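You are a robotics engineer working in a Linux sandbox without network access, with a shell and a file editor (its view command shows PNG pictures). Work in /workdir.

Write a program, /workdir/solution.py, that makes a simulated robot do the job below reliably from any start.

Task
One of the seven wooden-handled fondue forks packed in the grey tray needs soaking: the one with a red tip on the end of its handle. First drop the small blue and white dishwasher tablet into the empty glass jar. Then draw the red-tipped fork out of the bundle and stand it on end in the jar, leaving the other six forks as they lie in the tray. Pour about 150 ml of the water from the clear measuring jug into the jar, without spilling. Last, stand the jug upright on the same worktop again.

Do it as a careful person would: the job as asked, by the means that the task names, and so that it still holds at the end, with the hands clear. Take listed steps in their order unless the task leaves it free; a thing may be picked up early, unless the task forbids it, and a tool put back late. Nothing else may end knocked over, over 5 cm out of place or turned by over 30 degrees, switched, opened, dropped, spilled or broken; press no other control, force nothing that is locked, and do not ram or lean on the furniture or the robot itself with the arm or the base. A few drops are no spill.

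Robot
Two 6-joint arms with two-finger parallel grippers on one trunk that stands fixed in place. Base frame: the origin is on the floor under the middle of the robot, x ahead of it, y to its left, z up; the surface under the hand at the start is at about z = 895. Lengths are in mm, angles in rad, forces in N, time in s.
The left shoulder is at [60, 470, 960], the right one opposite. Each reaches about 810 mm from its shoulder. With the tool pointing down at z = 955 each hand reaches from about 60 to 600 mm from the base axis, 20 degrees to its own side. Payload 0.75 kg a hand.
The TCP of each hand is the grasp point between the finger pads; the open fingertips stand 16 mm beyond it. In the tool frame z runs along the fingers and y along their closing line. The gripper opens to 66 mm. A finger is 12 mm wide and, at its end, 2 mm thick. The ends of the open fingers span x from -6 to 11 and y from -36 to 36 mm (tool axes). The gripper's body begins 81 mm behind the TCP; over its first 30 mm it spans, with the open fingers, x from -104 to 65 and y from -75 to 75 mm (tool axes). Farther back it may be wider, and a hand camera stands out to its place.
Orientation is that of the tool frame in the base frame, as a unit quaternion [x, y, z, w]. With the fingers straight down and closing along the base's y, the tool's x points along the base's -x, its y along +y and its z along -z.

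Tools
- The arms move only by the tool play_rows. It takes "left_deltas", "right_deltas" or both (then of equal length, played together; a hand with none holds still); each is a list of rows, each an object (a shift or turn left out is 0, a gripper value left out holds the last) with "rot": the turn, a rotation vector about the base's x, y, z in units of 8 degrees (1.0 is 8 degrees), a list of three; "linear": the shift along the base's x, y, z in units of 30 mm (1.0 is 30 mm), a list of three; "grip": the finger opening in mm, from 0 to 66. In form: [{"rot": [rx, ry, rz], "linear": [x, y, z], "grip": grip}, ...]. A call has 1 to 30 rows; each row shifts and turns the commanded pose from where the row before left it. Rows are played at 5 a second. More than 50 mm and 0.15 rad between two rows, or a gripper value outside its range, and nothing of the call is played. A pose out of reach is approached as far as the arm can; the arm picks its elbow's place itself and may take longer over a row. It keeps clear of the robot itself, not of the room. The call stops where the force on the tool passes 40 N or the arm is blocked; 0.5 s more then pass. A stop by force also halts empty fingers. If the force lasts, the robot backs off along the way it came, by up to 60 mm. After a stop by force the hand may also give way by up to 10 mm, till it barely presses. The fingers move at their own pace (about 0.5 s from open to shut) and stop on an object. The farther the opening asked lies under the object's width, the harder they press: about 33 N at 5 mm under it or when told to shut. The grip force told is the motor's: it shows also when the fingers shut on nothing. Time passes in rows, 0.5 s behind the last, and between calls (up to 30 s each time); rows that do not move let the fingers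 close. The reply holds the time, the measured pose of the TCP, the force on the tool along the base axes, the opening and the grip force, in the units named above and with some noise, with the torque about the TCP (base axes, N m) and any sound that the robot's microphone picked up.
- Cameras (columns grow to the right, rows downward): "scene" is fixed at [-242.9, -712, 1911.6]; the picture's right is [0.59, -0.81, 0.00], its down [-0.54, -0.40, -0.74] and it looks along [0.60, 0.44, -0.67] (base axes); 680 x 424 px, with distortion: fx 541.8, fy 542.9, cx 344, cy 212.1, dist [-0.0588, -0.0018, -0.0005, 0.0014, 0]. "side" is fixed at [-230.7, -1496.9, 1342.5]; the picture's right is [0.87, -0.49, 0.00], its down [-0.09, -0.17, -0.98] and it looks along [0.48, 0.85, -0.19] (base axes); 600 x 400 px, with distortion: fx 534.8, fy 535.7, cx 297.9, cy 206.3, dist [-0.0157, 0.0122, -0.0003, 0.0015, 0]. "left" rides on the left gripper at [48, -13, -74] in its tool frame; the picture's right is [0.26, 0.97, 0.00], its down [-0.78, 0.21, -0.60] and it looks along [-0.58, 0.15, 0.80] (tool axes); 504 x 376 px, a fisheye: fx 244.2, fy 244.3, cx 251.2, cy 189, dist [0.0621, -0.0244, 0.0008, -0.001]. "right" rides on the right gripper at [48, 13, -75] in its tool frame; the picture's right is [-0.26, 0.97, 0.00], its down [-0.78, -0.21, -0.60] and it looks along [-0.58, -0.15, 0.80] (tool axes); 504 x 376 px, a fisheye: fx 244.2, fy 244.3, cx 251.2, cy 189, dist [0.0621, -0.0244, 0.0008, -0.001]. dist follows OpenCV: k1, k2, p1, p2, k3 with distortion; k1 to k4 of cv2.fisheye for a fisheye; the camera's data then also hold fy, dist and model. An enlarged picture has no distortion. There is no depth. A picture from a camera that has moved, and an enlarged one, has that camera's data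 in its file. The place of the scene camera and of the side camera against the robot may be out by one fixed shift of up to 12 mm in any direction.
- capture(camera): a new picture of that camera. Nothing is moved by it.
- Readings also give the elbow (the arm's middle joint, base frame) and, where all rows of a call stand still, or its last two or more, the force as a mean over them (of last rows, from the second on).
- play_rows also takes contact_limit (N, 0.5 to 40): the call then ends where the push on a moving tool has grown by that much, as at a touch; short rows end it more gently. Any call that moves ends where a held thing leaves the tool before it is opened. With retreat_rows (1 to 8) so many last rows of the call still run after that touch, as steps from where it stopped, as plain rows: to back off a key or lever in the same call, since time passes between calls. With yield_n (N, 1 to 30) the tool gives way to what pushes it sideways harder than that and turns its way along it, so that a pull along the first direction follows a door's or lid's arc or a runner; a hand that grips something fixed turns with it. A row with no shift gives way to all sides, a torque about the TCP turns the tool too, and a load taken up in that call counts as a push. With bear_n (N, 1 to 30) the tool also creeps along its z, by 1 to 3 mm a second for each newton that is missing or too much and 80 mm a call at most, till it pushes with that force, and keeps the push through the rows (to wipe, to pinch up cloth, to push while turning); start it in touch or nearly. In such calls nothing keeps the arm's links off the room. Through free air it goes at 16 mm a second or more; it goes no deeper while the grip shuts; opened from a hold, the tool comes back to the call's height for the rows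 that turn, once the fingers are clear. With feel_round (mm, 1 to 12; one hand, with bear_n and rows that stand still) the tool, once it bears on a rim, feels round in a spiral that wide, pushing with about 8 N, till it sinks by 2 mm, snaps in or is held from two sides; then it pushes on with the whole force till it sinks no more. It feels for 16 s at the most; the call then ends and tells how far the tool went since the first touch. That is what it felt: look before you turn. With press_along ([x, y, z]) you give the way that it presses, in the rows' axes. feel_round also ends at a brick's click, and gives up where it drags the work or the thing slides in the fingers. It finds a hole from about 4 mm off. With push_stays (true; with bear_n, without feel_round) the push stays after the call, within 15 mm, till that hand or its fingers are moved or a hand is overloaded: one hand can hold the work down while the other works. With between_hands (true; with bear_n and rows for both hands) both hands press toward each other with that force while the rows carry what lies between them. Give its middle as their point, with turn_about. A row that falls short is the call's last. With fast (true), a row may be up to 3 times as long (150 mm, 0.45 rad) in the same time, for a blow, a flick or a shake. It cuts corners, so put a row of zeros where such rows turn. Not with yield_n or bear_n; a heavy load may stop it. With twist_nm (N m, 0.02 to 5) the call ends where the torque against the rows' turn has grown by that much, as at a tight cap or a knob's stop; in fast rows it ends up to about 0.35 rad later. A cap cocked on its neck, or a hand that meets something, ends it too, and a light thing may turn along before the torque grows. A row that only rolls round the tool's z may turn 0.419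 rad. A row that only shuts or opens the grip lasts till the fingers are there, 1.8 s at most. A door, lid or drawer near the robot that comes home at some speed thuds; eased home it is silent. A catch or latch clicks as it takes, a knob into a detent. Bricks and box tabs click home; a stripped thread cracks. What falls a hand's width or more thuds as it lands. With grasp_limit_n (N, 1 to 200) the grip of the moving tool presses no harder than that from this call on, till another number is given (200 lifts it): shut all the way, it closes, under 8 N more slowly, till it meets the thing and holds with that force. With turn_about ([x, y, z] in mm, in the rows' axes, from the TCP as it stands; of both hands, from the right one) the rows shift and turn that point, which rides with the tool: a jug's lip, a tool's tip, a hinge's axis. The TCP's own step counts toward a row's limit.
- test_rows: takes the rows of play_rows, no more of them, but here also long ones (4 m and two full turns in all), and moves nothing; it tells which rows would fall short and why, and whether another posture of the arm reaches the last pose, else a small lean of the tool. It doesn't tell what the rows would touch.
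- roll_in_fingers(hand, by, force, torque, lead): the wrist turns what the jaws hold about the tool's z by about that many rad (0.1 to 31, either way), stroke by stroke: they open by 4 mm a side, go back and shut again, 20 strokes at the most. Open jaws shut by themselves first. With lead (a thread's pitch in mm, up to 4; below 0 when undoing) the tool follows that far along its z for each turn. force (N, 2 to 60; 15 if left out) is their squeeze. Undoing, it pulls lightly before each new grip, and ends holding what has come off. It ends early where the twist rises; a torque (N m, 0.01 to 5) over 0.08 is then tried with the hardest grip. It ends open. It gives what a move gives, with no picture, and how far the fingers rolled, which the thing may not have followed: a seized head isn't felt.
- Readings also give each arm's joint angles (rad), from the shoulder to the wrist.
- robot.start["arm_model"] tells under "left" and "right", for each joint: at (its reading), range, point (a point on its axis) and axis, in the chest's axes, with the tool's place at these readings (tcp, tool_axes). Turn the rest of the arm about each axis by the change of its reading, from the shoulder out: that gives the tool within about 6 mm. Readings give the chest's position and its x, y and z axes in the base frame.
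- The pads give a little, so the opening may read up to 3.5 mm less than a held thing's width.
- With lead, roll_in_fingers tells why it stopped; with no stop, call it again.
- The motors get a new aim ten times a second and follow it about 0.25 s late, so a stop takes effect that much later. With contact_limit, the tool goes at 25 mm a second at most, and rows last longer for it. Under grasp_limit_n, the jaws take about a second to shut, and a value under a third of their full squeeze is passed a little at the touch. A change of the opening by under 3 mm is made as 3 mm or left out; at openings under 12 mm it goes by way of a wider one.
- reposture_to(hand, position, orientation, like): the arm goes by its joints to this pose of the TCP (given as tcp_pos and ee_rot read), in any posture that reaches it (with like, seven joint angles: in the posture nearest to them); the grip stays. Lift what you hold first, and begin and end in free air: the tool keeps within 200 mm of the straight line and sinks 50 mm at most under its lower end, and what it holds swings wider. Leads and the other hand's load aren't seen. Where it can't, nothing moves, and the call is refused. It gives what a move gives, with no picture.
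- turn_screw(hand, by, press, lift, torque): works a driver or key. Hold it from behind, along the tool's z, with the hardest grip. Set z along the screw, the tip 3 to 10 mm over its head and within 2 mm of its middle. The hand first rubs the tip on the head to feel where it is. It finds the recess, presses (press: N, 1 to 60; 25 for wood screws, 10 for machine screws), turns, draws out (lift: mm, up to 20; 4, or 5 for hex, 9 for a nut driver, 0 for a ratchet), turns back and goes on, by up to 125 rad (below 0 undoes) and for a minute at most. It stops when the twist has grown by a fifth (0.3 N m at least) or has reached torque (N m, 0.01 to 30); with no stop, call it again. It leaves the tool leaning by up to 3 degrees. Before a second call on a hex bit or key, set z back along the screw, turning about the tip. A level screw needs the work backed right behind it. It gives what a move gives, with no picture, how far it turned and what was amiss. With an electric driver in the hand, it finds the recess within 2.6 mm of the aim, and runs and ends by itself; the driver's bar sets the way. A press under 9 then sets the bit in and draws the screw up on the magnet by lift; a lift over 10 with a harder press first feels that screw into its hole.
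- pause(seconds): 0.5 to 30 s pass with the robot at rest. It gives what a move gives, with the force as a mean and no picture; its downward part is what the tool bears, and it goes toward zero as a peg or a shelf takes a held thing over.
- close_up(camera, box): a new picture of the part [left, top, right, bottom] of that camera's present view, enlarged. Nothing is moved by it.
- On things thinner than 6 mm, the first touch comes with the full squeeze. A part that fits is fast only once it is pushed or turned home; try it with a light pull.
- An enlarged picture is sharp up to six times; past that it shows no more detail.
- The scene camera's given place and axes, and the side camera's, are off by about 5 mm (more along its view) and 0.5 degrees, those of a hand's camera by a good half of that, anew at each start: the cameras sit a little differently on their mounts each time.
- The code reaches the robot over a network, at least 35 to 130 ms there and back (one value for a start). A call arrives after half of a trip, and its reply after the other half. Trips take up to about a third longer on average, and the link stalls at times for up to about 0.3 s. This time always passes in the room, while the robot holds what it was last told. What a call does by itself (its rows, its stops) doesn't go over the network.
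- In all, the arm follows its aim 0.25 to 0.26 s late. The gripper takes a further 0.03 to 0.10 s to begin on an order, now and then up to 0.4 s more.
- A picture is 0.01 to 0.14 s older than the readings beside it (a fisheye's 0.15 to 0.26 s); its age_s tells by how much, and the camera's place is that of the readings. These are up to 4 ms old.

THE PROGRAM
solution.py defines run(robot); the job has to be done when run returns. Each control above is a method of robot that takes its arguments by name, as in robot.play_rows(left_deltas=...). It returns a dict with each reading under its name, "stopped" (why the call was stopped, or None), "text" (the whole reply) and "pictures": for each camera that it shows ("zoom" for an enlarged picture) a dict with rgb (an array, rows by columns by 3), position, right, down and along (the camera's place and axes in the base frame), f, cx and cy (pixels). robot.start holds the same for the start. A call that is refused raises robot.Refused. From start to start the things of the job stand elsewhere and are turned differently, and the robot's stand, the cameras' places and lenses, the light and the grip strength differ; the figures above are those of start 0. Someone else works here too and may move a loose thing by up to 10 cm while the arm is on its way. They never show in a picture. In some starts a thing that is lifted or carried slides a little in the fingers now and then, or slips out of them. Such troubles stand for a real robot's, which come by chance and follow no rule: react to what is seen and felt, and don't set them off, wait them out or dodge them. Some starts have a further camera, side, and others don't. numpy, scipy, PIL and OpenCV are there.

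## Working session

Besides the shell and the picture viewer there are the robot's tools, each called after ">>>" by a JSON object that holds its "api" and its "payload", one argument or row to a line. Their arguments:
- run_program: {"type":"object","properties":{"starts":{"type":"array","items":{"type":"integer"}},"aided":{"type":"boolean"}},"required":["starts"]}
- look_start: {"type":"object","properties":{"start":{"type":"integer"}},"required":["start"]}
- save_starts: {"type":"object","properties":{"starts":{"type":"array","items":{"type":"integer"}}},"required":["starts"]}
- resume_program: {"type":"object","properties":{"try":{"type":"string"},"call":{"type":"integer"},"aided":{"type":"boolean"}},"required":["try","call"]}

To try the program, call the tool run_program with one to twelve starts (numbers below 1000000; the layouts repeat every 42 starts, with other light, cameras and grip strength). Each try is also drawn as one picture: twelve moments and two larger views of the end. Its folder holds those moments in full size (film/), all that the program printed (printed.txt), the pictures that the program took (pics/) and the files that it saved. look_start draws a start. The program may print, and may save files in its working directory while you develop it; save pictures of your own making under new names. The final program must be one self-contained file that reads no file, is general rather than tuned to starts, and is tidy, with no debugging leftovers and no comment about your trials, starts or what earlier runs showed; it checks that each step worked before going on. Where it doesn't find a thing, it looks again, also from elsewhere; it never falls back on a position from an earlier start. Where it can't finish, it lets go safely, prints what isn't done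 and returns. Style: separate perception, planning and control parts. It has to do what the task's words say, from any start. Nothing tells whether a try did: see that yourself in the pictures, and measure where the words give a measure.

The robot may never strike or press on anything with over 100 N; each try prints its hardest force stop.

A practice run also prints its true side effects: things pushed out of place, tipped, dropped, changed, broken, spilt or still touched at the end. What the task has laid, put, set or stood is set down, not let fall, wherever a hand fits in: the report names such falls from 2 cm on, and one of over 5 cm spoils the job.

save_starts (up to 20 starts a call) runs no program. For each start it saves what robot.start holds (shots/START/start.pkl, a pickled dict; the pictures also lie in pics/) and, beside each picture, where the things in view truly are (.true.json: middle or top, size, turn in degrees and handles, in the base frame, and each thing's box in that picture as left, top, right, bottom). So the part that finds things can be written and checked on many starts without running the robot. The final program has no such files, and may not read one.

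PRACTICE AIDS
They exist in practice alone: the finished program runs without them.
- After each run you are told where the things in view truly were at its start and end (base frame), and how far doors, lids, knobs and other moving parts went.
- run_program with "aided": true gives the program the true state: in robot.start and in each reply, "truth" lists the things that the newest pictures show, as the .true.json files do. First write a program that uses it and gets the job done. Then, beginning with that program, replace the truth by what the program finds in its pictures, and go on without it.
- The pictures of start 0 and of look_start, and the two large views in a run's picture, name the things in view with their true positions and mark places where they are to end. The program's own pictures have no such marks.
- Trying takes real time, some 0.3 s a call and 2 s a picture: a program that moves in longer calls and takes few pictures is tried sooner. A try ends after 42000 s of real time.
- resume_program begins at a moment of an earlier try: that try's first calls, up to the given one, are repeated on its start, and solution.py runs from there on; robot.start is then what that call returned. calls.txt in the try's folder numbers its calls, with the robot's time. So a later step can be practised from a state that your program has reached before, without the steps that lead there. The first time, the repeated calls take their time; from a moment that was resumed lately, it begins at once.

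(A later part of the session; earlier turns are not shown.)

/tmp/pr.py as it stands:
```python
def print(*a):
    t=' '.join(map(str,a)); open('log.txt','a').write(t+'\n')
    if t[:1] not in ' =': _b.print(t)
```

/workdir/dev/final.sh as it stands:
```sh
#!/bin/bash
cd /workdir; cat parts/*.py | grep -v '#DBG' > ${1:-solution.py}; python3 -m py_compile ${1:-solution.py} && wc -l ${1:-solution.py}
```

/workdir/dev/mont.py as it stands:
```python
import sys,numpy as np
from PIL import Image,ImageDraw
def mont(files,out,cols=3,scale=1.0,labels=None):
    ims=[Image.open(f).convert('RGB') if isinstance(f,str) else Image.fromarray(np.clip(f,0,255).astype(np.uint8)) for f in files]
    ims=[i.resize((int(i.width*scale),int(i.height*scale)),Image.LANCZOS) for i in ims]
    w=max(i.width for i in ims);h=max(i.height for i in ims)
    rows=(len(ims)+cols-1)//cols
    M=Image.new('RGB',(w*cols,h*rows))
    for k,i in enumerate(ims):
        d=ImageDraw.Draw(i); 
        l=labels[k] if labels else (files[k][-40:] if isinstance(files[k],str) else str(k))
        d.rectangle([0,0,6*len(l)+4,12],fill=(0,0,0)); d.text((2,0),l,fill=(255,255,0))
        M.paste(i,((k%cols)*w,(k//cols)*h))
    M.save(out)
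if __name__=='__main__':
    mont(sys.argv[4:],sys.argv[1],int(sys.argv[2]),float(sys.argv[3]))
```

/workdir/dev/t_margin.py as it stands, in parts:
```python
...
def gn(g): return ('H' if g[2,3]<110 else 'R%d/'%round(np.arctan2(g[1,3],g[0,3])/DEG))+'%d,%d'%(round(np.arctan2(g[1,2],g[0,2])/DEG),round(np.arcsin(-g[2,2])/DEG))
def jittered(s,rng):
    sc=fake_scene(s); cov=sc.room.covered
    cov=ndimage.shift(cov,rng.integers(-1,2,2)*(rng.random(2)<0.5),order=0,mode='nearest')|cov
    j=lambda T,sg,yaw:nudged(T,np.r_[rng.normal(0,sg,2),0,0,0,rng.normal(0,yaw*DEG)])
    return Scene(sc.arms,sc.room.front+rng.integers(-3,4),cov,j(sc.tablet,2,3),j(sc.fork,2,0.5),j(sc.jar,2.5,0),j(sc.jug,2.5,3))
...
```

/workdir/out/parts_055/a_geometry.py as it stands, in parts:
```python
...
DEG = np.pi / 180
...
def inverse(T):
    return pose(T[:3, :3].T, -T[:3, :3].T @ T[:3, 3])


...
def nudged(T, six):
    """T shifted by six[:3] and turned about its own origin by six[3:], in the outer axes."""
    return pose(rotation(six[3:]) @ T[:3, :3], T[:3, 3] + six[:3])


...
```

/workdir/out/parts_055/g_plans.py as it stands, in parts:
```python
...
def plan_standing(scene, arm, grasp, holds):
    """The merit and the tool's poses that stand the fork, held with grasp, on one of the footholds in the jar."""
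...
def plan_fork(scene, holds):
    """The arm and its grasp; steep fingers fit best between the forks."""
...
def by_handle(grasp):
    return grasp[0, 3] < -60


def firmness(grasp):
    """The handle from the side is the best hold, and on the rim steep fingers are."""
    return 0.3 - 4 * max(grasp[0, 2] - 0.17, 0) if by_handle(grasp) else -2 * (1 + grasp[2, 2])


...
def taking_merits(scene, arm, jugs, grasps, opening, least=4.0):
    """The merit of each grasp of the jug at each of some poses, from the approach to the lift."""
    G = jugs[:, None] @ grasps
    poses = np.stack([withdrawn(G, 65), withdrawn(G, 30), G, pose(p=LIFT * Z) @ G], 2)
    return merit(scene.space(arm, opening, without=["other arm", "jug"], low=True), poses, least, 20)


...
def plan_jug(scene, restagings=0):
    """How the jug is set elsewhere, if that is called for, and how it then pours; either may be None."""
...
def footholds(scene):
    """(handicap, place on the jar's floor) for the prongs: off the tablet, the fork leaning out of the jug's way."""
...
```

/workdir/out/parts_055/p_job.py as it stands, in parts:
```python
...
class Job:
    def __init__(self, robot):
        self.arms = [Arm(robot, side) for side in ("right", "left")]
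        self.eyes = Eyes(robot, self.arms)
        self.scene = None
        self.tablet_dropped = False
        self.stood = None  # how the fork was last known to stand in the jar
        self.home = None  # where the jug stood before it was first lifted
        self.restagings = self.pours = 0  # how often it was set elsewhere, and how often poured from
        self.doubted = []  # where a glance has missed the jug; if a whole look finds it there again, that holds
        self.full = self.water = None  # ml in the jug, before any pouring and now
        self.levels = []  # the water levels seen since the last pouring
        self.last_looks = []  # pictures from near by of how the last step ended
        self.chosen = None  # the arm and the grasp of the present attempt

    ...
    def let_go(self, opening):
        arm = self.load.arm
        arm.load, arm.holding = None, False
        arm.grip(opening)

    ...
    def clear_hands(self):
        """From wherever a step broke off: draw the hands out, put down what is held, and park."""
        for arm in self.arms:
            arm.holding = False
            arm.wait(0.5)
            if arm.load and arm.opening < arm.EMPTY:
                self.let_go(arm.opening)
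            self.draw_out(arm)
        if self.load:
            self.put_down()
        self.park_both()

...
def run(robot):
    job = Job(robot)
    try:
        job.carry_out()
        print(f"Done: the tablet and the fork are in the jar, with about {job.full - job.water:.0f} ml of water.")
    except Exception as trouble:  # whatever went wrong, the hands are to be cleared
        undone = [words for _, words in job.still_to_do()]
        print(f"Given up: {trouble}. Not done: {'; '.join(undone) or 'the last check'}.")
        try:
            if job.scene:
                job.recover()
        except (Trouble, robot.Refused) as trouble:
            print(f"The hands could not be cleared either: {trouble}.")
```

```bash
cd /workdir; cat dev/t_rim.py; cat dev/t_margin.py | head -60; cat parts/m_arm.py
```

```text
"""Which rim holds are open to the planner, by lean."""
src=open('/workdir/dev/t_margin.py').read().split("for s in (map")[0]; exec(src)
def rims(leans):
    def f():
        grasps=[]
        for place in np.array([40,65,90,115,140,-40,-65,-90,-115,-140])*DEG:
            for side in (-1,1):
                for lean in np.array(leans)*DEG:
                    R=tool_facing(place+side*np.pi/2,lean)
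                    grasps.append(shifted(pinch(R,46*heading(place)+(JUG_HEIGHT-10)*Z),14*R[:,2]))
        return np.array(grasps)
    return f
old_f=firmness
def new_f(grasp): return old_f(grasp) if by_handle(grasp) else -0.1-1.6*max(np.arccos(-grasp[2,2])/DEG-20,0)**2/400
for s in map(int,sys.argv[1:]):
    for n in range(2):
        outs=[]
        for leans,f in (((20,40),old_f),((20,30,40),new_f)):
            rim_grasps=rims(leans); firmness=f; rng=np.random.default_rng(s+100*n); t=time.time()
            sc=jittered(s,rng); out=''
            sc.tablet_in_jar=np.r_[rng.uniform(-14,14,2),0]; holds=footholds(sc)
            p=plan_fork(sc,holds)
            if p is None: outs.append('NOFORK'); continue
            poses=plan_standing(sc,*p,holds)[1]; sc.fork_in_jar=inverse(sc.jar)@poses[3]@inverse(p[1])
            for k in range(4):
                r,p=plan_jug(sc,k)
                if r is None: break
                out+='%s%s>'%(r[0].side[0],gn(r[1])); sc.jug=nudged(r[3],np.r_[rng.normal(0,3,2),0,0,0,rng.normal(0,4*DEG)])
            outs.append(out+('NOPOUR' if p is None else p.arm.side[0]+gn(p.grasp)+' %.1f'%p.worth)+' %.0fs'%(time.time()-t))
            if 'R' not in out and len(outs)==1: break
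        print(s,' || '.join(outs),flush=True)
"""Planner margins: every layout with jittered things; prints what fails."""
exec(open('/workdir/dev/env.py').read())
import time
if os.environ.get("OLD"): POURING_HOLDS.append((90,40)); CARRYING_HOLDS.append((90,40))
def gn(g): return ('H' if g[2,3]<110 else 'R%d/'%round(np.arctan2(g[1,3],g[0,3])/DEG))+'%d,%d'%(round(np.arctan2(g[1,2],g[0,2])/DEG),round(np.arcsin(-g[2,2])/DEG))
def jittered(s,rng):
    sc=fake_scene(s); cov=sc.room.covered
    cov=ndimage.shift(cov,rng.integers(-1,2,2)*(rng.random(2)<0.5),order=0,mode='nearest')|cov
    j=lambda T,sg,yaw:nudged(T,np.r_[rng.normal(0,sg,2),0,0,0,rng.normal(0,yaw*DEG)])
    return Scene(sc.arms,sc.room.front+rng.integers(-3,4),cov,j(sc.tablet,2,3),j(sc.fork,2,0.5),j(sc.jar,2.5,0),j(sc.jug,2.5,3))
for s in (map(int,sys.argv[1:]) if sys.argv[1:] else range(42)):
    rng=np.random.default_rng(s); outs=[]; t=time.time()
    for n in range(int(os.environ.get('N',5))):
        sc=jittered(s,rng); out=''
        if plan_tablet(sc) is None: out+='NOTABLET '
        sc.tablet_in_jar=np.r_[rng.uniform(-14,14,2),0]; holds=footholds(sc)
        p=plan_fork(sc,holds)
        if p is None: outs.append(out+'NOFORK'); continue
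        poses=plan_standing(sc,*p,holds)[1]; sc.fork_in_jar=inverse(sc.jar)@poses[3]@inverse(p[1])
        out+='[%d] '%round(np.arctan2(*sc.fork_in_jar[1::-1,3])/DEG)
        for k in range(4):
            r,p=plan_jug(sc,k)
            if r is None: break
            out+='%s%s>'%(r[0].side[0],gn(r[1])); sc.jug=nudged(r[3],np.r_[rng.normal(0,3,2),0,0,0,rng.normal(0,4*DEG)])
        outs.append(out+('NOPOUR' if p is None else p.arm.side[0]+gn(p.grasp)+' %.1f'%p.worth))
    print(s,' | '.join(outs),'%.0fs'%(time.time()-t),flush=True)


# ======================================================================================
# Control: one arm
# ======================================================================================


class Trouble(Exception):
    """A step that did not work."""


class Stopped(Trouble):
    """A move that the robot broke off for the force that it reckoned."""


class Moved(Trouble):
    """A thing that is no longer where it was seen."""

    def __init__(self, thing):
        super().__init__(f"the {thing} has been moved")


class Arm:
    """Moves one arm along true joint angles, making up for its offsets and its joints' friction."""

    TURN_AS_MM = 150.0
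    JOINT_SPEED = 0.85
    EMPTY = 1.3  # fingers that have shut farther than this hold nothing

    def __init__(self, robot, side):
        self.robot, self.side = robot, side
        start = robot.start
        self.nominal = Kinematics(start["arm_model"][side], np.array(start["chest position"], float))
        self.kinematics = copy.copy(self.nominal)
        self.load = None
        self.holding = False  # whether the loss of the load breaks a move off
        self.note(start)
        self.command = self.read.copy()
        self.mount = inverse(self.read) @ Camera(start["pictures"][side]).T
        self.offsets = np.zeros(6)  # true joint angles less their readings
        self.way = np.zeros(6)  # the direction in which each joint last moved

    def note(self, reply):
        side = self.side
        self.read = pose(Rotation.from_quat(reply[side + "_ee_rot"]).as_matrix(), reply[side + "_tcp_pos"])
        q = self.kinematics.from_reading(reply[side + "_joint angles"])
        self.q_read = q + self.joint_step(q, difference(self.read, self.nominal.forward(q)))
        self.opening = reply[side + "_grip_width"]
        self.force = np.array(reply.get(side + "_mean force", reply[side + "_force"]), float)  #DBG
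        if reply.get("stopped"):
            self.command, self.way = self.read.copy(), np.zeros(6)
            raise (Stopped if "force" in reply["stopped"] else Trouble)(f"the {side} arm was {reply['stopped']}")
        if self.holding and self.opening < self.EMPTY:
            raise Trouble(f"the {side} hand has lost what it held")

    def adopt(self, calibration):
        self.offsets, shift, self.mount = calibration.parts()
        self.kinematics.shoulder = self.nominal.shoulder + shift

    @property
    def q(self):
        return self.q_read + self.offsets

    @property
    def pose(self):
        return self.kinematics.forward(self.q)

    @property
    def held(self):
        """The shape of the load in the tool's frame."""
        return placed(inverse(self.load.grasp), self.load.body) if self.load else NO_BALLS

    @property
    def burdened(self):
        return bool(self.load) and self.load.body is JUG_BALLS

    def joint_step(self, q, six):
        elbow, wrist, T, axes = self.kinematics.chain(q)
        pivots = np.array([self.kinematics.shoulder] * 2 + [elbow] + [wrist] * 3)
        J = np.r_[np.cross(axes, T[:3, 3] - pivots).T, self.TURN_AS_MM * axes.T]
        return np.linalg.solve(J.T @ J + 15.0 ** 2 * np.eye(6), J.T @ np.r_[six[:3], self.TURN_AS_MM * six[3:]])

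    def slop(self, q):
        """How far each joint's command turns back before the joint follows; that grows with what the joint bears."""
        reach = np.linalg.norm((self.kinematics.chain(q)[1] - self.kinematics.shoulder)[:2])
        bare = np.array([0.25, np.clip(reach / 200, 1.1, 2.3), 0.8, 0.2, 0.4, 0.25])
        return (bare + self.burdened * np.array([0.05, 0.5, 0.15, 0.15, 0.05, 0.1])) * DEG

    @property
    def lead(self):
        """How far each joint's command is ahead of its reading."""
        return self.joint_step(self.q_read, difference(self.command, self.read))

    def _row(self, q_command):
        step = difference(self.nominal.forward(q_command), self.command)
        step /= max(np.linalg.norm(step[:3]) / 49, np.linalg.norm(step[3:]) / 0.148, 1)
        self.command = nudged(self.command, step)
        return {"linear": (step[:3] / 30).tolist(), "rot": (step[3:] / (8 * DEG)).tolist()}

    def _play(self, rows, **options):
        self.note(self.robot.play_rows(**{self.side + "_deltas": rows}, **options))

    def _timed(self, path, speed, turn_speed):
        """The path as runs of at most 28 rows, each of which starts and ends gently."""
        path = np.concatenate([np.linspace(a, b, int(np.abs(b - a).max() / 0.02) + 2)[:-1]
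                               for a, b in zip(path, path[1:])] + [path[-1:]])
        T = self.kinematics.forward(path)
        shift = np.linalg.norm(np.diff(T[:, :3, 3], axis=0), axis=1)
        turn = np.linalg.norm(np.diff(T[:, :3, :3], axis=0), axis=(1, 2)) / np.sqrt(2)
        seconds = np.max([shift / speed, turn / turn_speed, np.abs(np.diff(path, axis=0)).max(1) / self.JOINT_SPEED], 0)
        clock = np.r_[0, np.cumsum(5 * seconds + 1e-9)]
        count = int(np.ceil(clock[-1] / 24))
        runs = []
        for begin, end in zip(np.linspace(0, clock[-1], count + 1), np.linspace(0, clock[-1], count + 1)[1:]):
            rows = int(np.ceil(end - begin)) + (3 if end - begin > 1 else 0)
            pace = np.minimum(np.minimum(np.arange(rows) + 1, rows - np.arange(rows)), 4)
            ticks = begin + (end - begin) * np.cumsum(pace) / pace.sum()
            runs.append(np.column_stack([np.interp(ticks, clock, joint) for joint in path.T]))
        return runs

    def follow(self, path, speed=180.0, turn_speed=0.55, grip=None, rest=1, play=1.0):
        """Go through true joint angles from where the arm stands; play is the share of the slop that is made up for."""
        for run in self._timed(np.vstack([self.q, path]), speed, turn_speed):
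            lead = needed = self.lead
            turning_point, rows = self.q, []
            for index, q in enumerate(run):
                change = q - turning_point
                moved = np.abs(change) > 0.06 * DEG
                way = np.where(moved, np.sign(change), self.way)
                needed = needed + (way - self.way) * self.slop(q) * play / 2
                gently = len(run) > 14 and index < len(run) - 1
                lead = lead + np.clip(needed - lead, -0.8 * DEG, 0.8 * DEG) if gently else needed
                self.way, turning_point = way, np.where(moved, q, turning_point)
                rows.append(self._row(q - self.offsets + lead))
            if grip is not None:
                rows[0]["grip"], grip = float(grip), None
            self._play(rows + [{}] * rest)

    def joints_along(self, poses):
        """Joint angles for poses that follow one another, in the posture that the arm has."""
        path = self.kinematics.track(np.array(poses), self.q)
        if self.kinematics.slack(path).min() < 0:
            raise Trouble(f"the {self.side} arm cannot reach that far")
        return path

    def straight(self, T, speed=60.0, play=1.0):
        step = difference(T, self.pose)
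        count = int(max(np.linalg.norm(step[:3]) / 10, np.linalg.norm(step[3:]) / 0.05)) + 1
        poses = [between(self.pose, T, t) for t in np.linspace(0, 1, count + 1)[1:]]
        self.follow(self.joints_along(poses), speed, 0.4, play=play)

    def settle(self, T, within=1.5, tries=6):
        """Creep up on a pose, till the tool is within some mm of it."""
        for _ in range(tries):
            if apart(T, self.pose) < within and askew(T, self.pose) < within * 0.6 * DEG:
                break
            self.straight(T, play=0.7)

    def creep(self, T, way, step=6.0, aside=1.5):
        """Go to a pose along a direction in short steps, keeping to the line; tells how far short it was held up."""
        lost = 0.0
        for _ in range(int(apart(T, self.pose) / step) + 10):
            error = T[:3, 3] - self.pose[:3, 3]
            left = error @ way
            off = np.linalg.norm(error - left * way)
            if lost == 0:
                idle = self.lead - self.way * self.slop(self.q) / 2
            if (left < 1 and off < aside) or lost > 11:
                break
            advance = min(left, step if off < aside else step / 3)
            self.straight(shifted(T, (advance - left) * way), speed=40, play=0.8)
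            gained = left - (T[:3, 3] - self.pose[:3, 3]) @ way
            lost = lost + advance - gained if gained < 0.5 * advance else 0.0
        if lost > 4:  # take the push back
            self.way = np.zeros(6)
            self._play([self._row(self.q_read + idle), {}])
        return (T[:3, 3] - self.pose[:3, 3]) @ way

    def grip(self, opening):
        self._play([{"grip": float(opening)}, {}])
        return self.opening

    def wait(self, seconds):
        self.note(self.robot.pause(seconds=seconds))
```

```bash
cd /workdir; export OMP_NUM_THREADS=1; cat > dev/t_handle.py <<'E'
"""How often is the rim chosen though the handle would do?"""
src=open('/workdir/dev/t_margin.py').read().split("for s in (map")[0]; exec(src)
old_f=firmness
def new_f(grasp): return old_f(grasp)-(0 if by_handle(grasp) else float(os.environ.get('B',3)))
for s in (map(int,sys.argv[1:]) if sys.argv[1:] else range(42)):
    outs=[]
    for f in (old_f,new_f):
        firmness=f; rng=np.random.default_rng(s); t=time.time()
        sc=jittered(s,rng); out=''
        sc.tablet_in_jar=np.r_[rng.uniform(-14,14,2),0]; holds=footholds(sc)
        p=plan_fork(sc,holds)
        if p is None: outs.append('NOFORK'); continue
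        poses=plan_standing(sc,*p,holds)[1]; sc.fork_in_jar=inverse(sc.jar)@poses[3]@inverse(p[1])
        for k in range(4):
            r,p=plan_jug(sc,k)
            if r is None: break
            tk=taking_merits(sc,r[0],sc.jug[None],r[1][None],r[2])[0,0]
            out+='%s%s(%.1f)>'%(r[0].side[0],gn(r[1]),tk); sc.jug=nudged(r[3],np.r_[rng.normal(0,3,2),0,0,0,rng.normal(0,4*DEG)])
        outs.append(out+('NOPOUR' if p is None else p.arm.side[0]+gn(p.grasp)+' %.1f'%p.worth)+' %.0fs'%(time.time()-t))
        if 'R' not in out and len(outs)==1: break
    print(s,' || '.join(outs),flush=True)
E
timeout 570 python3 dev/t_handle.py; grep -n "CARRYING_HOLDS\|POURING_HOLDS" parts/*.py | head
```

```text
0 rR-97/-180,50(1.3)>lH90,20 5.0 11s || rR-97/-180,50(1.3)>lH90,20 5.0 10s
1 rR-122/155,50(1.6)>rH-100,20 5.6 8s || rH100,20(0.6)>rH-100,20 5.6 9s
2 rR72/155,50(2.0)>rH90,20 5.9 22s || rR72/155,50(2.0)>rH90,20 5.9 23s
3 rH90,30(1.5)>rH-100,20(1.9)>rH-100,20 5.3 34s
4 lR47/130,50(1.4)>lH-80,40 5.3 5s || rH-100,20(1.6)>lH80,30 4.4 6s
5 rH90,30 5.9 5s
6 rH80,30(1.5)>rH-100,20 5.7 15s
7 rR72/155,50(1.8)>lH90,20 5.8 8s || rR72/155,50(1.8)>lH90,20 5.8 8s
8 lH-90,30(1.1)>lH90,20 5.8 4s
9 rH90,30(1.2)>lH80,40 5.2 10s
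10 rH-90,30 5.2 28s
11 rH80,40(1.7)>lH80,20 5.7 9s
12 rH90,20 5.9 5s
13 rH100,20(2.0)>lH90,20 5.5 8s
14 rR47/130,50(2.0)>rH-100,20 5.7 10s || rR47/130,50(2.0)>rH-100,20 5.7 10s
15 rH90,30(0.9)>lH100,20 5.7 5s
16 rH-75,35(1.9)>lH-80,30 5.3 11s
17 rH-80,40 5.5 5s
18 rH80,40(1.7)>rH80,40(1.8)>rH80,40(1.8)>lH-100,20 5.7 7s
19 rR-72/-155,50(1.3)>lH80,40 5.1 9s || rR-72/-155,50(1.3)>lH80,40 5.1 9s
20 rR-71/-155,70(2.0)>rH90,30 5.6 12s || rR-71/-155,70(2.0)>rH90,30 5.6 12s
21 rR-97/-180,50(1.4)>lH90,20 5.8 10s || rR-97/-180,50(1.4)>lH90,20 5.8 10s
22 rH90,30(1.2)>lH90,20 5.8 6s
23 rH68,40(1.9)>rH90,20 5.9 8s
24 lH80,40 5.7 7s
25 rR84/0,70(2.0)>rH80,40 5.7 4s || rH-68,40(2.0)>rH80,40 5.7 5s
26 rH80,30 5.3 4s
27 rH100,20(2.0)>lH90,20 5.9 6s
28 rR-122/155,50(1.7)>lH80,40 5.1 8s || rR-122/155,50(1.7)>lH80,40 5.1 9s
29 lH-75,35(1.1)>lH-80,40 5.2 4s
30 rH80,20 4.6 10s
31 rH90,20(2.0)>lH80,20 5.6 7s
32 rR-122/155,50(2.0)>rH100,20 4.8 9s || rR-122/155,50(2.0)>rH100,20 4.8 9s
33 rH-80,40(1.3)>lH-80,40 5.3 9s
34 rR147/-130,50(1.9)>rH-100,20 5.3 8s || rR147/-130,50(1.9)>rH-100,20 5.3 8s
35 rH-75,35(1.9)>lH-80,40 5.1 9s
36 rH-90,20 3.8 8s
37 rH80,40(1.8)>lH-80,40 4.6 5s
38 rH-75,26(1.9)>lH-90,30 5.5 38s
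39 rH90,20 5.9 5s
40 rH-100,20 5.0 15s
41 rH-68,40(1.3)>lH-80,40 5.7 11s
parts/g_plans.py:14:POURING_HOLDS = [(80, 20), (80, 30), (80, 40), (90, 20), (90, 30), (100, 20)]
parts/g_plans.py:15:CARRYING_HOLDS = POURING_HOLDS + [(75, 26), (75, 35), (68, 28), (68, 40)]
parts/g_plans.py:288:               for arm in scene.arms for grasp in handle_grasps(POURING_HOLDS)]
parts/g_plans.py:333:        for grasps, opening in ((handle_grasps(CARRYING_HOLDS), HANDLE_OPENING), (rim_grasps(), RIM_OPENING)):
```

```bash
cd /workdir; export OMP_NUM_THREADS=1; python3 - <<'E'
import re
def sub(path, a, b):
    s=open(path).read(); assert s.count(a)==1,(path,a,s.count(a)); open(path,'w').write(s.replace(a,b))
sub('parts/g_plans.py','''    """The handle from the side is the best hold, and on the rim steep fingers are."""
    return 0.3 - 4 * max(grasp[0, 2] - 0.17, 0) if by_handle(grasp) else -2 * (1 + grasp[2, 2])''',
'''    """The handle from the side is the best hold; the rim is for want of a better one, and then with steep fingers."""
    return 0.3 - 4 * max(grasp[0, 2] - 0.17, 0) if by_handle(grasp) else -1 - 2 * (1 + grasp[2, 2])''')
sub('parts/p_job.py','''        self.levels = []  # the water levels seen since the last pouring
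''','''        self.levels = []  # the water levels seen since water can last have left the jug
        self.jug_slipped = False
''')
sub('parts/p_job.py','''            if arm.load and arm.opening < arm.EMPTY:
                self.let_go(arm.opening)
''','''            if arm.load and arm.opening < arm.EMPTY:
                if arm.burdened:
                    self.levels, self.jug_slipped = [], True
                self.let_go(arm.opening)
''')
sub('parts/p_job.py','''            print(f"The hands could not be cleared either: {trouble}.")''','''            print(f"The hands could not be cleared either: {trouble}.")
    if job.jug_slipped:
        print("The jug slipped out of the fingers on the way; water may have been spilt.")''')
E
tail -20 parts/p_job.py; B=0 timeout 500 python3 dev/t_handle.py 1 4 25 0 2 7 14 19 20 21 28 32 34
```

```text
                    failures[words].append(self.chosen)
                self.recover()
            self.look_over()


def run(robot):
    job = Job(robot)
    try:
        job.carry_out()
        print(f"Done: the tablet and the fork are in the jar, with about {job.full - job.water:.0f} ml of water.")
    except Exception as trouble:  # whatever went wrong, the hands are to be cleared
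        undone = [words for _, words in job.still_to_do()]
        print(f"Given up: {trouble}. Not done: {'; '.join(undone) or 'the last check'}.")
        try:
            if job.scene:
                job.recover()
        except (Trouble, robot.Refused) as trouble:
            print(f"The hands could not be cleared either: {trouble}.")
    if job.jug_slipped:
        print("The jug slipped out of the fingers on the way; water may have been spilt.")
1 rH100,20(0.6)>rH-100,20 5.6 9s
4 rH-100,20(1.6)>lH80,30 4.4 6s
25 rH-68,40(2.0)>rH80,40 5.7 6s
0 rR-97/-180,50(1.3)>lH90,20 5.0 10s || rR-97/-180,50(1.3)>lH90,20 5.0 10s
2 rR72/155,50(2.0)>rH90,20 5.9 24s || rR72/155,50(2.0)>rH90,20 5.9 32s
7 rR72/155,50(1.8)>lH90,20 5.8 10s || rR72/155,50(1.8)>lH90,20 5.8 11s
14 rR47/130,50(2.0)>rH-100,20 5.7 14s || rR47/130,50(2.0)>rH-100,20 5.7 13s
19 rR-72/-155,50(1.3)>lH80,40 5.1 16s || rR-72/-155,50(1.3)>lH80,40 5.1 20s
20 rR-71/-155,70(2.0)>rH90,30 5.6 19s || rR-71/-155,70(2.0)>rH90,30 5.6 16s
21 rR-97/-180,50(1.4)>lH90,20 5.8 13s || rR-97/-180,50(1.4)>lH90,20 5.8 19s
28 rR-122/155,50(1.7)>lH80,40 5.1 19s || rR-122/155,50(1.7)>lH80,40 5.1 14s
32 rR-122/155,50(2.0)>rH100,20 4.8 12s || rR-122/155,50(2.0)>rH100,20 4.8 11s
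34 rR147/-130,50(1.9)>rH-100,20 5.3 11s || rR147/-130,50(1.9)>rH-100,20 5.3 13s
```

```bash
cd /workdir; export OMP_NUM_THREADS=1; bash dev/final.sh; python3 dev/lint.py; cp solution.py out/solution_069.py; cp -r parts out/parts_069; md5sum solution.py; diff out/solution_056.py solution.py
```

```text
2538 solution.py
4be036464571b4af90b1acff1ebdfdca  solution.py
1476,1477c1476,1477
<     """The handle from the side is the best hold, and on the rim steep fingers are."""
<     return 0.3 - 4 * max(grasp[0, 2] - 0.17, 0) if by_handle(grasp) else -2 * (1 + grasp[2, 2])
---
>     """The handle from the side is the best hold; the rim is for want of a better one, and then with steep fingers."""
>     return 0.3 - 4 * max(grasp[0, 2] - 0.17, 0) if by_handle(grasp) else -1 - 2 * (1 + grasp[2, 2])
2077c2077,2078
<         self.levels = []  # the water levels seen since the last pouring
---
>         self.levels = []  # the water levels seen since water can last have left the jug
>         self.jug_slipped = False
2195a2197,2198
>                 if arm.burdened:
>                     self.levels, self.jug_slipped = [], True
2533a2537,2538
>     if job.jug_slipped:
>         print("The jug slipped out of the fingers on the way; water may have been spilt.")
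Traceback (most recent call last):
  File "/workdir/dev/lint.py", line 2, in <module>
    src=open(sys.argv[1]).read(); tree=ast.parse(src)
             ~~~~~~~~^^^
IndexError: list index out of range
```

```bash
cd /workdir; python3 dev/lint.py solution.py; grep -c DBG solution.py
```

```text
unused attrs set()
lines >120: 0 >130: 0 max 120
['                print(f"While clearing the hands: {mishap}.")', '                print(f"While {words}: {mishap}.")', '        print(f"Done: the tablet and the fork are in the jar, with about {job.full - job.water:.0f} ml of water.")', '        print(f"Given up: {trouble}. Not done: {\'; \'.join(undone) or \'the last check\'}.")', '            print(f"The hands could not be cleared either: {trouble}.")', '        print("The jug slipped out of the fingers on the way; water may have been spilt.")']
0
```

>>> {"api": "run_program", "payload": {
  "starts": [1358,1359,1360,1361,1362,1363]
}}

```text
start 1358: the program ran to its end; ended at 671 s after 403 calls; force stops 0; side effects: none; picture: runs/069_start1358/film.png
truly, at the start (base frame, mm): dishwasher tablet middle [297.0, 175.0, 902.0], turned 167.0 degrees; empty jar middle [485.0, 12.0, 957.0], turned -14.0 degrees; fondue fork middle [320.0, -156.0, 916.0], turned -90.0 degrees; empty jar top [485.0, 12.0, 901.0], turned -14.0 degrees; measuring jug middle [521.0, -151.0, 965.0], turned -92.0 degrees; right worktop top [430.0, -300.0, 895.0], turned -90.0 degrees; fondue fork middle [299.0, -156.0, 916.0], turned -90.0 degrees; fondue fork middle [341.0, -156.0, 916.0], turned -90.0 degrees; thermometer button middle [316.0, -632.0, 917.0], slid to -0.0 (shut 0.0, open 5.0); probe thermometer middle [352.0, -731.0, 904.0], turned -160.0 degrees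; kettle switch middle [553.0, -488.0, 933.0], turned to 0.0 degrees (shut 0.0, open 14.0); kettle lid middle [651.0, -435.0, 1110.0], turned to -0.0 degrees (shut 0.0, open 82.0); tap spout middle [605.0, 640.0, 1033.0], turned to 0.0 degrees (shut -25.0, open 55.0); kettle middle [650.0, -463.0, 1009.0], turned -90.0 degrees; top utensil drawer middle [445.0, -555.0, 796.0], slid to 0.0 (shut 0.0, open 410.0); fork tray middle [320.0, -159.0, 910.0], turned 0.0 degrees
truly, at the end (base frame, mm): dishwasher tablet middle [485.0, 26.0, 908.0], turned -19.0 degrees; empty jar middle [485.0, 11.0, 957.0], turned -14.0 degrees; fondue fork middle [510.0, 7.0, 1008.0], turned 168.0 degrees; empty jar top [485.0, 11.0, 901.0], turned -14.0 degrees; measuring jug middle [333.0, 47.0, 965.0], turned -52.0 degrees; right worktop top [430.0, -300.0, 895.0], turned -90.0 degrees; fondue fork middle [299.0, -156.0, 916.0], turned -90.0 degrees; fondue fork middle [341.0, -156.0, 916.0], turned -90.0 degrees; thermometer button middle [316.0, -632.0, 917.0], slid to -0.0 (shut 0.0, open 5.0); probe thermometer middle [352.0, -731.0, 904.0], turned -160.0 degrees; cooker front left knob middle [230.0, -920.0, 857.0], turned to 180.0 degrees (shut 180.0, open 0.0)
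truly, parts that move: thermometer button slides from 0 (shut) to 5 (open) mm: -0 at the start, -0 to -0 on the way, -0 at the end; kettle switch turns from 0 (shut) to 14 (open) degrees: 0 at the start, 0 to 0 on the way, 0 at the end; kettle lid turns from 0 (shut) to 82 (open) degrees: -0 at the start, -0 to -0 on the way, -0 at the end; tap spout turns from -25 (shut) to 55 (open) degrees: 0 at the start, 0 to 0 on the way, 0 at the end; top utensil drawer slides from 0 (shut) to 410 (open) mm: 0 at the start, 0 to 0 on the way, 0 at the end; cooker front left knob turns from 180 (shut) to 0 (open) degrees: 180 at the start, 180 to 180 on the way, 180 at the end; kitchen tap lever turns from 0 (shut) to 32 (open) degrees: -0 at the start, -0 to -0 on the way, -0 at the end; top cutlery drawer slides from 0 (shut) to 410 (open) mm: 0 at the start, 0 to 0 on the way, 0 at the end
Done: the tablet and the fork are in the jar, with about 147 ml of water.

start 1359: the program ran to its end; ended at 761 s after 454 calls; force stops 0; side effects: none; picture: runs/069_start1359/film.png
truly, at the start (base frame, mm): dishwasher tablet middle [384.0, 148.0, 902.0], turned -49.0 degrees; empty jar middle [534.0, 83.0, 957.0], turned 108.0 degrees; fondue fork middle [370.0, -160.0, 916.0], turned -90.0 degrees; empty jar top [534.0, 83.0, 901.0], turned 108.0 degrees; measuring jug middle [557.0, -87.0, 965.0], turned -86.0 degrees; right worktop top [480.0, -250.0, 895.0], turned -90.0 degrees; fondue fork middle [349.0, -160.0, 916.0], turned -90.0 degrees; fondue fork middle [391.0, -160.0, 916.0], turned -90.0 degrees; thermometer button middle [366.0, -582.0, 917.0], slid to -0.0 (shut 0.0, open 5.0); probe thermometer middle [402.0, -681.0, 904.0],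 turned -160.0 degrees; kettle switch middle [603.0, -438.0, 933.0], turned to 0.0 degrees (shut 0.0, open 14.0); fork tray middle [370.0, -163.0, 910.0], turned 0.0 degrees; kettle lid middle [701.0, -385.0, 1110.0], turned to -0.0 degrees (shut 0.0, open 82.0); top utensil drawer middle [495.0, -505.0, 796.0], slid to 0.0 (shut 0.0, open 410.0); fondue fork middle [307.0, -160.0, 916.0], turned -90.0 degrees; fondue fork middle [328.0, -160.0, 916.0], turned -90.0 degrees
truly, at the end (base frame, mm): dishwasher tablet middle [516.0, 73.0, 914.0], turned -72.0 degrees; empty jar middle [534.0, 83.0, 957.0], turned 107.0 degrees; fondue fork middle [532.0, 60.0, 1012.0], turned 86.0 degrees; empty jar top [534.0, 83.0, 901.0], turned 107.0 degrees; measuring jug middle [379.0, 58.0, 965.0], turned -83.0 degrees; right worktop top [480.0, -250.0, 895.0], turned -90.0 degrees; fondue fork middle [349.0, -160.0, 916.0], turned -90.0 degrees; fondue fork middle [391.0, -160.0, 916.0], turned -90.0 degrees; thermometer button middle [366.0, -582.0, 917.0], slid to -0.0 (shut 0.0, open 5.0); probe thermometer middle [402.0, -681.0, 904.0], turned -160.0 degrees; cooker front left knob middle [280.0, -870.0, 857.0], turned to 180.0 degrees (shut 180.0, open 0.0); cooker back left knob middle [280.0, -974.0, 857.0], turned to 180.0 degrees (shut 180.0, open 0.0)
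truly, parts that move: thermometer button slides from 0 (shut) to 5 (open) mm: -0 at the start, -0 to -0 on the way, -0 at the end; kettle switch turns from 0 (shut) to 14 (open) degrees: 0 at the start, 0 to 0 on the way, 0 at the end; kettle lid turns from 0 (shut) to 82 (open) degrees: -0 at the start, -0 to -0 on the way, -0 at the end; top utensil drawer slides from 0 (shut) to 410 (open) mm: 0 at the start, 0 to 0 on the way, 0 at the end; cooker front left knob turns from 180 (shut) to 0 (open) degrees: 180 at the start, 180 to 180 on the way, 180 at the end; cooker back left knob turns from 180 (shut) to 0 (open) degrees: 180 at the start, 180 to 180 on the way, 180 at the end; tap spout turns from -25 (shut) to 55 (open) degrees: 0 at the start, 0 to 0 on the way, 0 at the end; top cutlery drawer slides from 0 (shut) to 410 (open) mm: 0 at the start, 0 to 0 on the way, 0 at the end
While dropping the tablet into the jar: the tablet has been moved.
Done: the tablet and the fork are in the jar, with about 163 ml of water.

start 1360: the program ran to its end; ended at 774 s after 450 calls; force stops 0; side effects: none; picture: runs/069_start1360/film.png
truly, at the start (base frame, mm): dishwasher tablet middle [314.0, -16.0, 902.0], turned 97.0 degrees; empty jar middle [373.0, 139.0, 957.0], turned -23.0 degrees; fondue fork middle [366.0, -177.0, 916.0], turned -90.0 degrees; empty jar top [373.0, 139.0, 901.0], turned -23.0 degrees; measuring jug middle [584.0, -212.0, 965.0], turned 32.0 degrees; right worktop top [430.0, -350.0, 895.0], turned -90.0 degrees; fondue fork middle [345.0, -177.0, 916.0], turned -90.0 degrees; fondue fork middle [387.0, -177.0, 916.0], turned -90.0 degrees; thermometer button middle [316.0, -682.0, 917.0], slid to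 -0.0 (shut 0.0, open 5.0); kettle switch middle [553.0, -538.0, 933.0], turned to 0.0 degrees (shut 0.0, open 14.0); tap spout middle [605.0, 590.0, 1033.0], turned to 0.0 degrees (shut -25.0, open 55.0); kettle lid middle [651.0, -485.0, 1110.0], turned to -0.0 degrees (shut 0.0, open 82.0); probe thermometer middle [352.0, -781.0, 904.0], turned -160.0 degrees; fork tray middle [366.0, -180.0, 910.0], turned 0.0 degrees; kettle middle [650.0, -513.0, 1009.0], turned -90.0 degrees; top utensil drawer middle [445.0, -605.0, 796.0], slid to 0.0 (shut 0.0, open 410.0)
truly, at the end (base frame, mm): empty jar middle [373.0, 139.0, 957.0], turned -23.0 degrees; fondue fork middle [397.0, 137.0, 1011.0], turned 179.0 degrees; empty jar top [373.0, 139.0, 901.0], turned -23.0 degrees; measuring jug middle [501.0, -37.0, 965.0], turned 51.0 degrees; right worktop top [430.0, -350.0, 895.0], turned -90.0 degrees; fondue fork middle [344.0, -179.0, 916.0], turned -90.0 degrees; fondue fork middle [389.0, -181.0, 916.0], turned -91.0 degrees; thermometer button middle [316.0, -682.0, 917.0], slid to -0.0 (shut 0.0, open 5.0); probe thermometer middle [352.0, -781.0, 904.0], turned -160.0 degrees; cooker front left knob middle [230.0, -970.0, 857.0], turned to 180.0 degrees (shut 180.0, open 0.0)
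truly, parts that move: thermometer button slides from 0 (shut) to 5 (open) mm: -0 at the start, -0 to -0 on the way, -0 at the end; kettle switch turns from 0 (shut) to 14 (open) degrees: 0 at the start, 0 to 0 on the way, 0 at the end; tap spout turns from -25 (shut) to 55 (open) degrees: 0 at the start, 0 to 0 on the way, 0 at the end; kettle lid turns from 0 (shut) to 82 (open) degrees: -0 at the start, -0 to -0 on the way, -0 at the end; top utensil drawer slides from 0 (shut) to 410 (open) mm: 0 at the start, 0 to 0 on the way, 0 at the end; cooker front left knob turns from 180 (shut) to 0 (open) degrees: 180 at the start, 180 to 180 on the way, 180 at the end; kitchen tap lever turns from 0 (shut) to 32 (open) degrees: -0 at the start, -0 to -0 on the way, -0 at the end; top cutlery drawer slides from 0 (shut) to 410 (open) mm: 0 at the start, 0 to 0 on the way, 0 at the end
While dropping the tablet into the jar: the tablet has been moved.
Done: the tablet and the fork are in the jar, with about 152 ml of water.

start 1361: the program ran to its end; ended at 938 s after 537 calls; force stops 0; side effects: none; picture: runs/069_start1361/film.png
truly, at the start (base frame, mm): dishwasher tablet middle [274.0, -147.0, 902.0], turned -82.0 degrees; empty jar middle [479.0, -27.0, 957.0], turned -93.0 degrees; fondue fork middle [320.0, -300.0, 916.0], turned -90.0 degrees; empty jar top [479.0, -27.0, 901.0], turned -93.0 degrees; measuring jug middle [565.0, -235.0, 965.0], turned 63.0 degrees; right worktop top [430.0, -300.0, 895.0], turned -90.0 degrees; fondue fork middle [299.0, -300.0, 916.0], turned -90.0 degrees; fondue fork middle [341.0, -300.0, 916.0], turned -90.0 degrees; fondue fork middle [278.0, -300.0, 916.0], turned -90.0 degrees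; fondue fork middle [257.0, -300.0, 916.0], turned -90.0 degrees; fondue fork middle [362.0, -300.0, 916.0], turned -90.0 degrees; fondue fork middle [383.0, -300.0, 916.0], turned -90.0 degrees; fork tray middle [320.0, -303.0, 910.0], turned 0.0 degrees; tap spout middle [605.0, 640.0, 1033.0], turned to 0.0 degrees (shut -25.0, open 55.0); kitchen tap lever middle [714.0, 601.0, 1085.0], turned to -0.0 degrees (shut 0.0, open 32.0); kettle lid middle [650.0, -436.0, 1110.0], turned to -0.0 degrees (shut 0.0, open 82.0)
truly, at the end (base frame, mm): empty jar middle [480.0, -30.0, 957.0], turned -90.0 degrees; fondue fork middle [502.0, -43.0, 1008.0], turned 150.0 degrees; empty jar top [480.0, -30.0, 901.0], turned -90.0 degrees; measuring jug middle [524.0, -160.0, 965.0], turned 3.0 degrees; right worktop top [430.0, -300.0, 895.0], turned -90.0 degrees; fondue fork middle [298.0, -300.0, 916.0], turned -90.0 degrees; fondue fork middle [341.0, -300.0, 916.0], turned -90.0 degrees; thermometer button middle [316.0, -632.0, 917.0], slid to -0.0 (shut 0.0, open 5.0); probe thermometer middle [352.0, -731.0, 904.0], turned -160.0 degrees; cooker front left knob middle [230.0, -920.0, 857.0], turned to 180.0 degrees (shut 180.0, open 0.0)
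truly, parts that move: tap spout turns from -25 (shut) to 55 (open) degrees: 0 at the start, 0 to 0 on the way, 0 at the end; kitchen tap lever turns from 0 (shut) to 32 (open) degrees: -0 at the start, -0 to -0 on the way, -0 at the end; kettle lid turns from 0 (shut) to 82 (open) degrees: -0 at the start, -0 to -0 on the way, -0 at the end; thermometer button slides from 0 (shut) to 5 (open) mm: -0 at the start, -0 to -0 on the way, -0 at the end; cooker front left knob turns from 180 (shut) to 0 (open) degrees: 180 at the start, 180 to 180 on the way, 180 at the end; kettle switch turns from 0 (shut) to 14 (open) degrees: 0 at the start, 0 to 0 on the way, 0 at the end; top cutlery drawer slides from 0 (shut) to 410 (open) mm: 0 at the start, 0 to 0 on the way, 0 at the end; compost bucket handle turns from 0 (shut) to 170 (open) degrees: -0 at the start, -0 to -0 on the way, -0 at the end
While dropping the tablet into the jar: the right arm was stopped in row 8 (right hand): the held thing left the tool; the commanded pose is now the measured one.
While standing the fork in the jar: the right arm was stopped in row 6 (right hand): the held thing left the tool; the commanded pose is now the measured one.
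Done: the tablet and the fork are in the jar, with about 140 ml of water.

start 1362: the program ran to its end; ended at 707 s after 396 calls; force stops 0; side effects: none; picture: runs/069_start1362/film.png
truly, at the start (base frame, mm): dishwasher tablet middle [294.0, 137.0, 902.0], turned -94.0 degrees; empty jar middle [509.0, 155.0, 957.0], turned 59.0 degrees; fondue fork middle [406.0, -127.0, 916.0], turned -90.0 degrees; empty jar top [509.0, 155.0, 901.0], turned 59.0 degrees; measuring jug middle [639.0, -154.0, 965.0], turned -4.0 degrees; right worktop top [480.0, -300.0, 895.0], turned -90.0 degrees; fondue fork middle [385.0, -127.0, 916.0], turned -90.0 degrees; fondue fork middle [427.0, -127.0, 916.0], turned -90.0 degrees; thermometer button middle [366.0, -632.0, 917.0], slid to -0.0 (shut 0.0, open 5.0); probe thermometer middle [402.0, -731.0, 904.0], turned -160.0 degrees; kettle switch middle [603.0, -488.0, 933.0], turned to 0.0 degrees (shut 0.0, open 14.0); kettle lid middle [701.0, -435.0, 1110.0], turned to -0.0 degrees (shut 0.0, open 82.0); tap spout middle [655.0, 640.0, 1033.0], turned to 0.0 degrees (shut -25.0, open 55.0); top utensil drawer middle [495.0, -555.0, 796.0], slid to 0.0 (shut 0.0, open 410.0); kettle middle [700.0, -463.0, 1009.0], turned -90.0 degrees; fork tray middle [406.0, -130.0, 910.0], turned 0.0 degrees
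truly, at the end (base frame, mm): dishwasher tablet middle [515.0, 173.0, 919.0], turned 73.0 degrees; empty jar middle [509.0, 155.0, 957.0], turned 59.0 degrees; fondue fork middle [534.0, 156.0, 1008.0], turned -180.0 degrees; empty jar top [509.0, 155.0, 901.0], turned 59.0 degrees; measuring jug middle [373.0, 92.0, 965.0], turned -23.0 degrees; right worktop top [480.0, -300.0, 895.0], turned -90.0 degrees; fondue fork middle [384.0, -127.0, 916.0], turned -90.0 degrees; fondue fork middle [428.0, -128.0, 916.0], turned -90.0 degrees; thermometer button middle [366.0, -632.0, 917.0], slid to -0.0 (shut 0.0, open 5.0); probe thermometer middle [402.0, -731.0, 904.0], turned -160.0 degrees; cooker front left knob middle [280.0, -920.0, 857.0], turned to 180.0 degrees (shut 180.0, open 0.0)
truly, parts that move: thermometer button slides from 0 (shut) to 5 (open) mm: -0 at the start, -0 to -0 on the way, -0 at the end; kettle switch turns from 0 (shut) to 14 (open) degrees: 0 at the start, 0 to 0 on the way, 0 at the end; kettle lid turns from 0 (shut) to 82 (open) degrees: -0 at the start, -0 to -0 on the way, -0 at the end; tap spout turns from -25 (shut) to 55 (open) degrees: 0 at the start, 0 to 0 on the way, 0 at the end; top utensil drawer slides from 0 (shut) to 410 (open) mm: 0 at the start, 0 to 0 on the way, 0 at the end; cooker front left knob turns from 180 (shut) to 0 (open) degrees: 180 at the start, 180 to 180 on the way, 180 at the end; top cutlery drawer slides from 0 (shut) to 410 (open) mm: 0 at the start, 0 to 0 on the way, 0 at the end; kitchen tap lever turns from 0 (shut) to 32 (open) degrees: -0 at the start, -0 to -0 on the way, -0 at the end
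Done: the tablet and the fork are in the jar, with about 152 ml of water.

start 1363: the program ran to its end; ended at 769 s after 432 calls; force stops 0; side effects: none; picture: runs/069_start1363/film.png
truly, at the start (base frame, mm): dishwasher tablet middle [290.0, 180.0, 902.0], turned 158.0 degrees; empty jar middle [390.0, 229.0, 957.0], turned -90.0 degrees; fondue fork middle [320.0, 22.0, 916.0], turned -90.0 degrees; empty jar top [390.0, 229.0, 901.0], turned -90.0 degrees; measuring jug middle [510.0, -17.0, 965.0], turned -162.0 degrees; right worktop top [430.0, -300.0, 895.0], turned -90.0 degrees; fondue fork middle [299.0, 22.0, 916.0], turned -90.0 degrees; fondue fork middle [341.0, 22.0, 916.0], turned -90.0 degrees; thermometer button middle [316.0, -632.0, 917.0], slid to -0.0 (shut 0.0, open 5.0); probe thermometer middle [352.0, -731.0, 904.0], turned -160.0 degrees; kettle switch middle [553.0, -488.0, 933.0], turned to 0.0 degrees (shut 0.0, open 14.0); kettle lid middle [651.0, -435.0, 1110.0], turned to -0.0 degrees (shut 0.0, open 82.0); tap spout middle [605.0, 640.0, 1033.0], turned to 0.0 degrees (shut -25.0, open 55.0); kettle middle [650.0, -463.0, 1009.0], turned -90.0 degrees; top utensil drawer middle [445.0, -555.0, 796.0], slid to 0.0 (shut 0.0, open 410.0); kettle base middle [650.0, -432.0, 906.0], turned -90.0 degrees
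truly, at the end (base frame, mm): dishwasher tablet middle [391.0, 236.0, 908.0], turned -119.0 degrees; empty jar middle [390.0, 229.0, 957.0], turned -90.0 degrees; fondue fork middle [390.0, 202.0, 1009.0], turned 79.0 degrees; empty jar top [390.0, 229.0, 901.0], turned -90.0 degrees; measuring jug middle [481.0, -2.0, 965.0], turned -80.0 degrees; right worktop top [430.0, -300.0, 895.0], turned -90.0 degrees; fondue fork middle [299.0, 22.0, 916.0], turned -90.0 degrees; fondue fork middle [341.0, 22.0, 916.0], turned -90.0 degrees; thermometer button middle [316.0, -632.0, 917.0], slid to -0.0 (shut 0.0, open 5.0); probe thermometer middle [352.0, -731.0, 904.0], turned -160.0 degrees; cooker front left knob middle [230.0, -920.0, 857.0], turned to 180.0 degrees (shut 180.0, open 0.0)
truly, parts that move: thermometer button slides from 0 (shut) to 5 (open) mm: -0 at the start, -0 to -0 on the way, -0 at the end; kettle switch turns from 0 (shut) to 14 (open) degrees: 0 at the start, 0 to 0 on the way, 0 at the end; kettle lid turns from 0 (shut) to 82 (open) degrees: -0 at the start, -0 to -0 on the way, -0 at the end; tap spout turns from -25 (shut) to 55 (open) degrees: 0 at the start, 0 to 0 on the way, 0 at the end; top utensil drawer slides from 0 (shut) to 410 (open) mm: 0 at the start, 0 to 0 on the way, 0 at the end; cooker front left knob turns from 180 (shut) to 0 (open) degrees: 180 at the start, 180 to 180 on the way, 180 at the end; kitchen tap lever turns from 0 (shut) to 32 (open) degrees: -0 at the start, -0 to -0 on the way, -0 at the end; top cutlery drawer slides from 0 (shut) to 410 (open) mm: 0 at the start, 0 to 0 on the way, 0 at the end
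Done: the tablet and the fork are in the jar, with about 152 ml of water.
```

```bash
cd /workdir; md5sum solution.py out/solution_069.py; cat /tmp/ends.py; cat /tmp/jars.py; ls runs | tail -8
```

```text
4be036464571b4af90b1acff1ebdfdca  solution.py
4be036464571b4af90b1acff1ebdfdca  out/solution_069.py
import glob,sys
sys.path.insert(0,'dev')
from mont import mont
from PIL import Image
import numpy as np
runs=sorted(glob.glob('runs/056_*'))+sorted(glob.glob('runs/057_*'))
ims=[np.array(Image.open(r+'/film.png').convert('RGB').crop((0,600,640,1000))) for r in runs]
mont(ims[:6],'out/ends_056.png',2,1.0,[r[5:] for r in runs[:6]])
mont(ims[6:],'out/ends_057.png',2,1.0,[r[5:] for r in runs[6:]])
import glob,sys,json,os
sys.path.insert(0,'dev')
from mont import mont
from PIL import Image
import numpy as np
jar={1303:(499,21),1316:(485,11),1318:(373,139),1321:(390,230),1323:(340,-58),1331:(490,223),1324:(465,52),1328:(520,46),1334:(393,129),1336:(434,25),1339:(527,147),1343:(422,269)}
runs=sorted(glob.glob('runs/056_*'))+sorted(glob.glob('runs/057_*'))
ims=[];labs=[]
for r in runs:
    s=int(r.split('start')[1]); c=np.array([*jar[s],920.])
    best=None
    for f in sorted(glob.glob(r+'/pics/*_zoom.json')):
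        j=json.load(open(f))
        p=np.array(j['position']); d=c-p; n=np.linalg.norm(d)
        z=d@np.array(j['along'])
        if z<=0 or n>600: continue
        u=j['cx']+j['f']*(d@np.array(j['right']))/z; v=j['cy']+j['f']*(d@np.array(j['down']))/z
        w,h=Image.open(f[:-5]+'.png').size
        span=88*j['f']/z/max(w,h)
        if abs(u-w/2)<0.45*w and abs(v-h/2)<0.45*h and span>0.5: best=(f,n)
    f,n=best
    im=Image.open(f[:-5]+'.png').convert('RGB'); k=400/max(im.size)
    ims.append(np.array(im.resize((int(im.width*k),int(im.height*k)),Image.LANCZOS))); labs.append(f'{s} {os.path.basename(f)[:3]} d={n:.0f}')
print(labs)
mont(ims,'out/jars_final2.png',4,1.0,labs)
067_start1351
068_start1348
069_start1358
069_start1359
069_start1360
069_start1361
069_start1362
069_start1363
```

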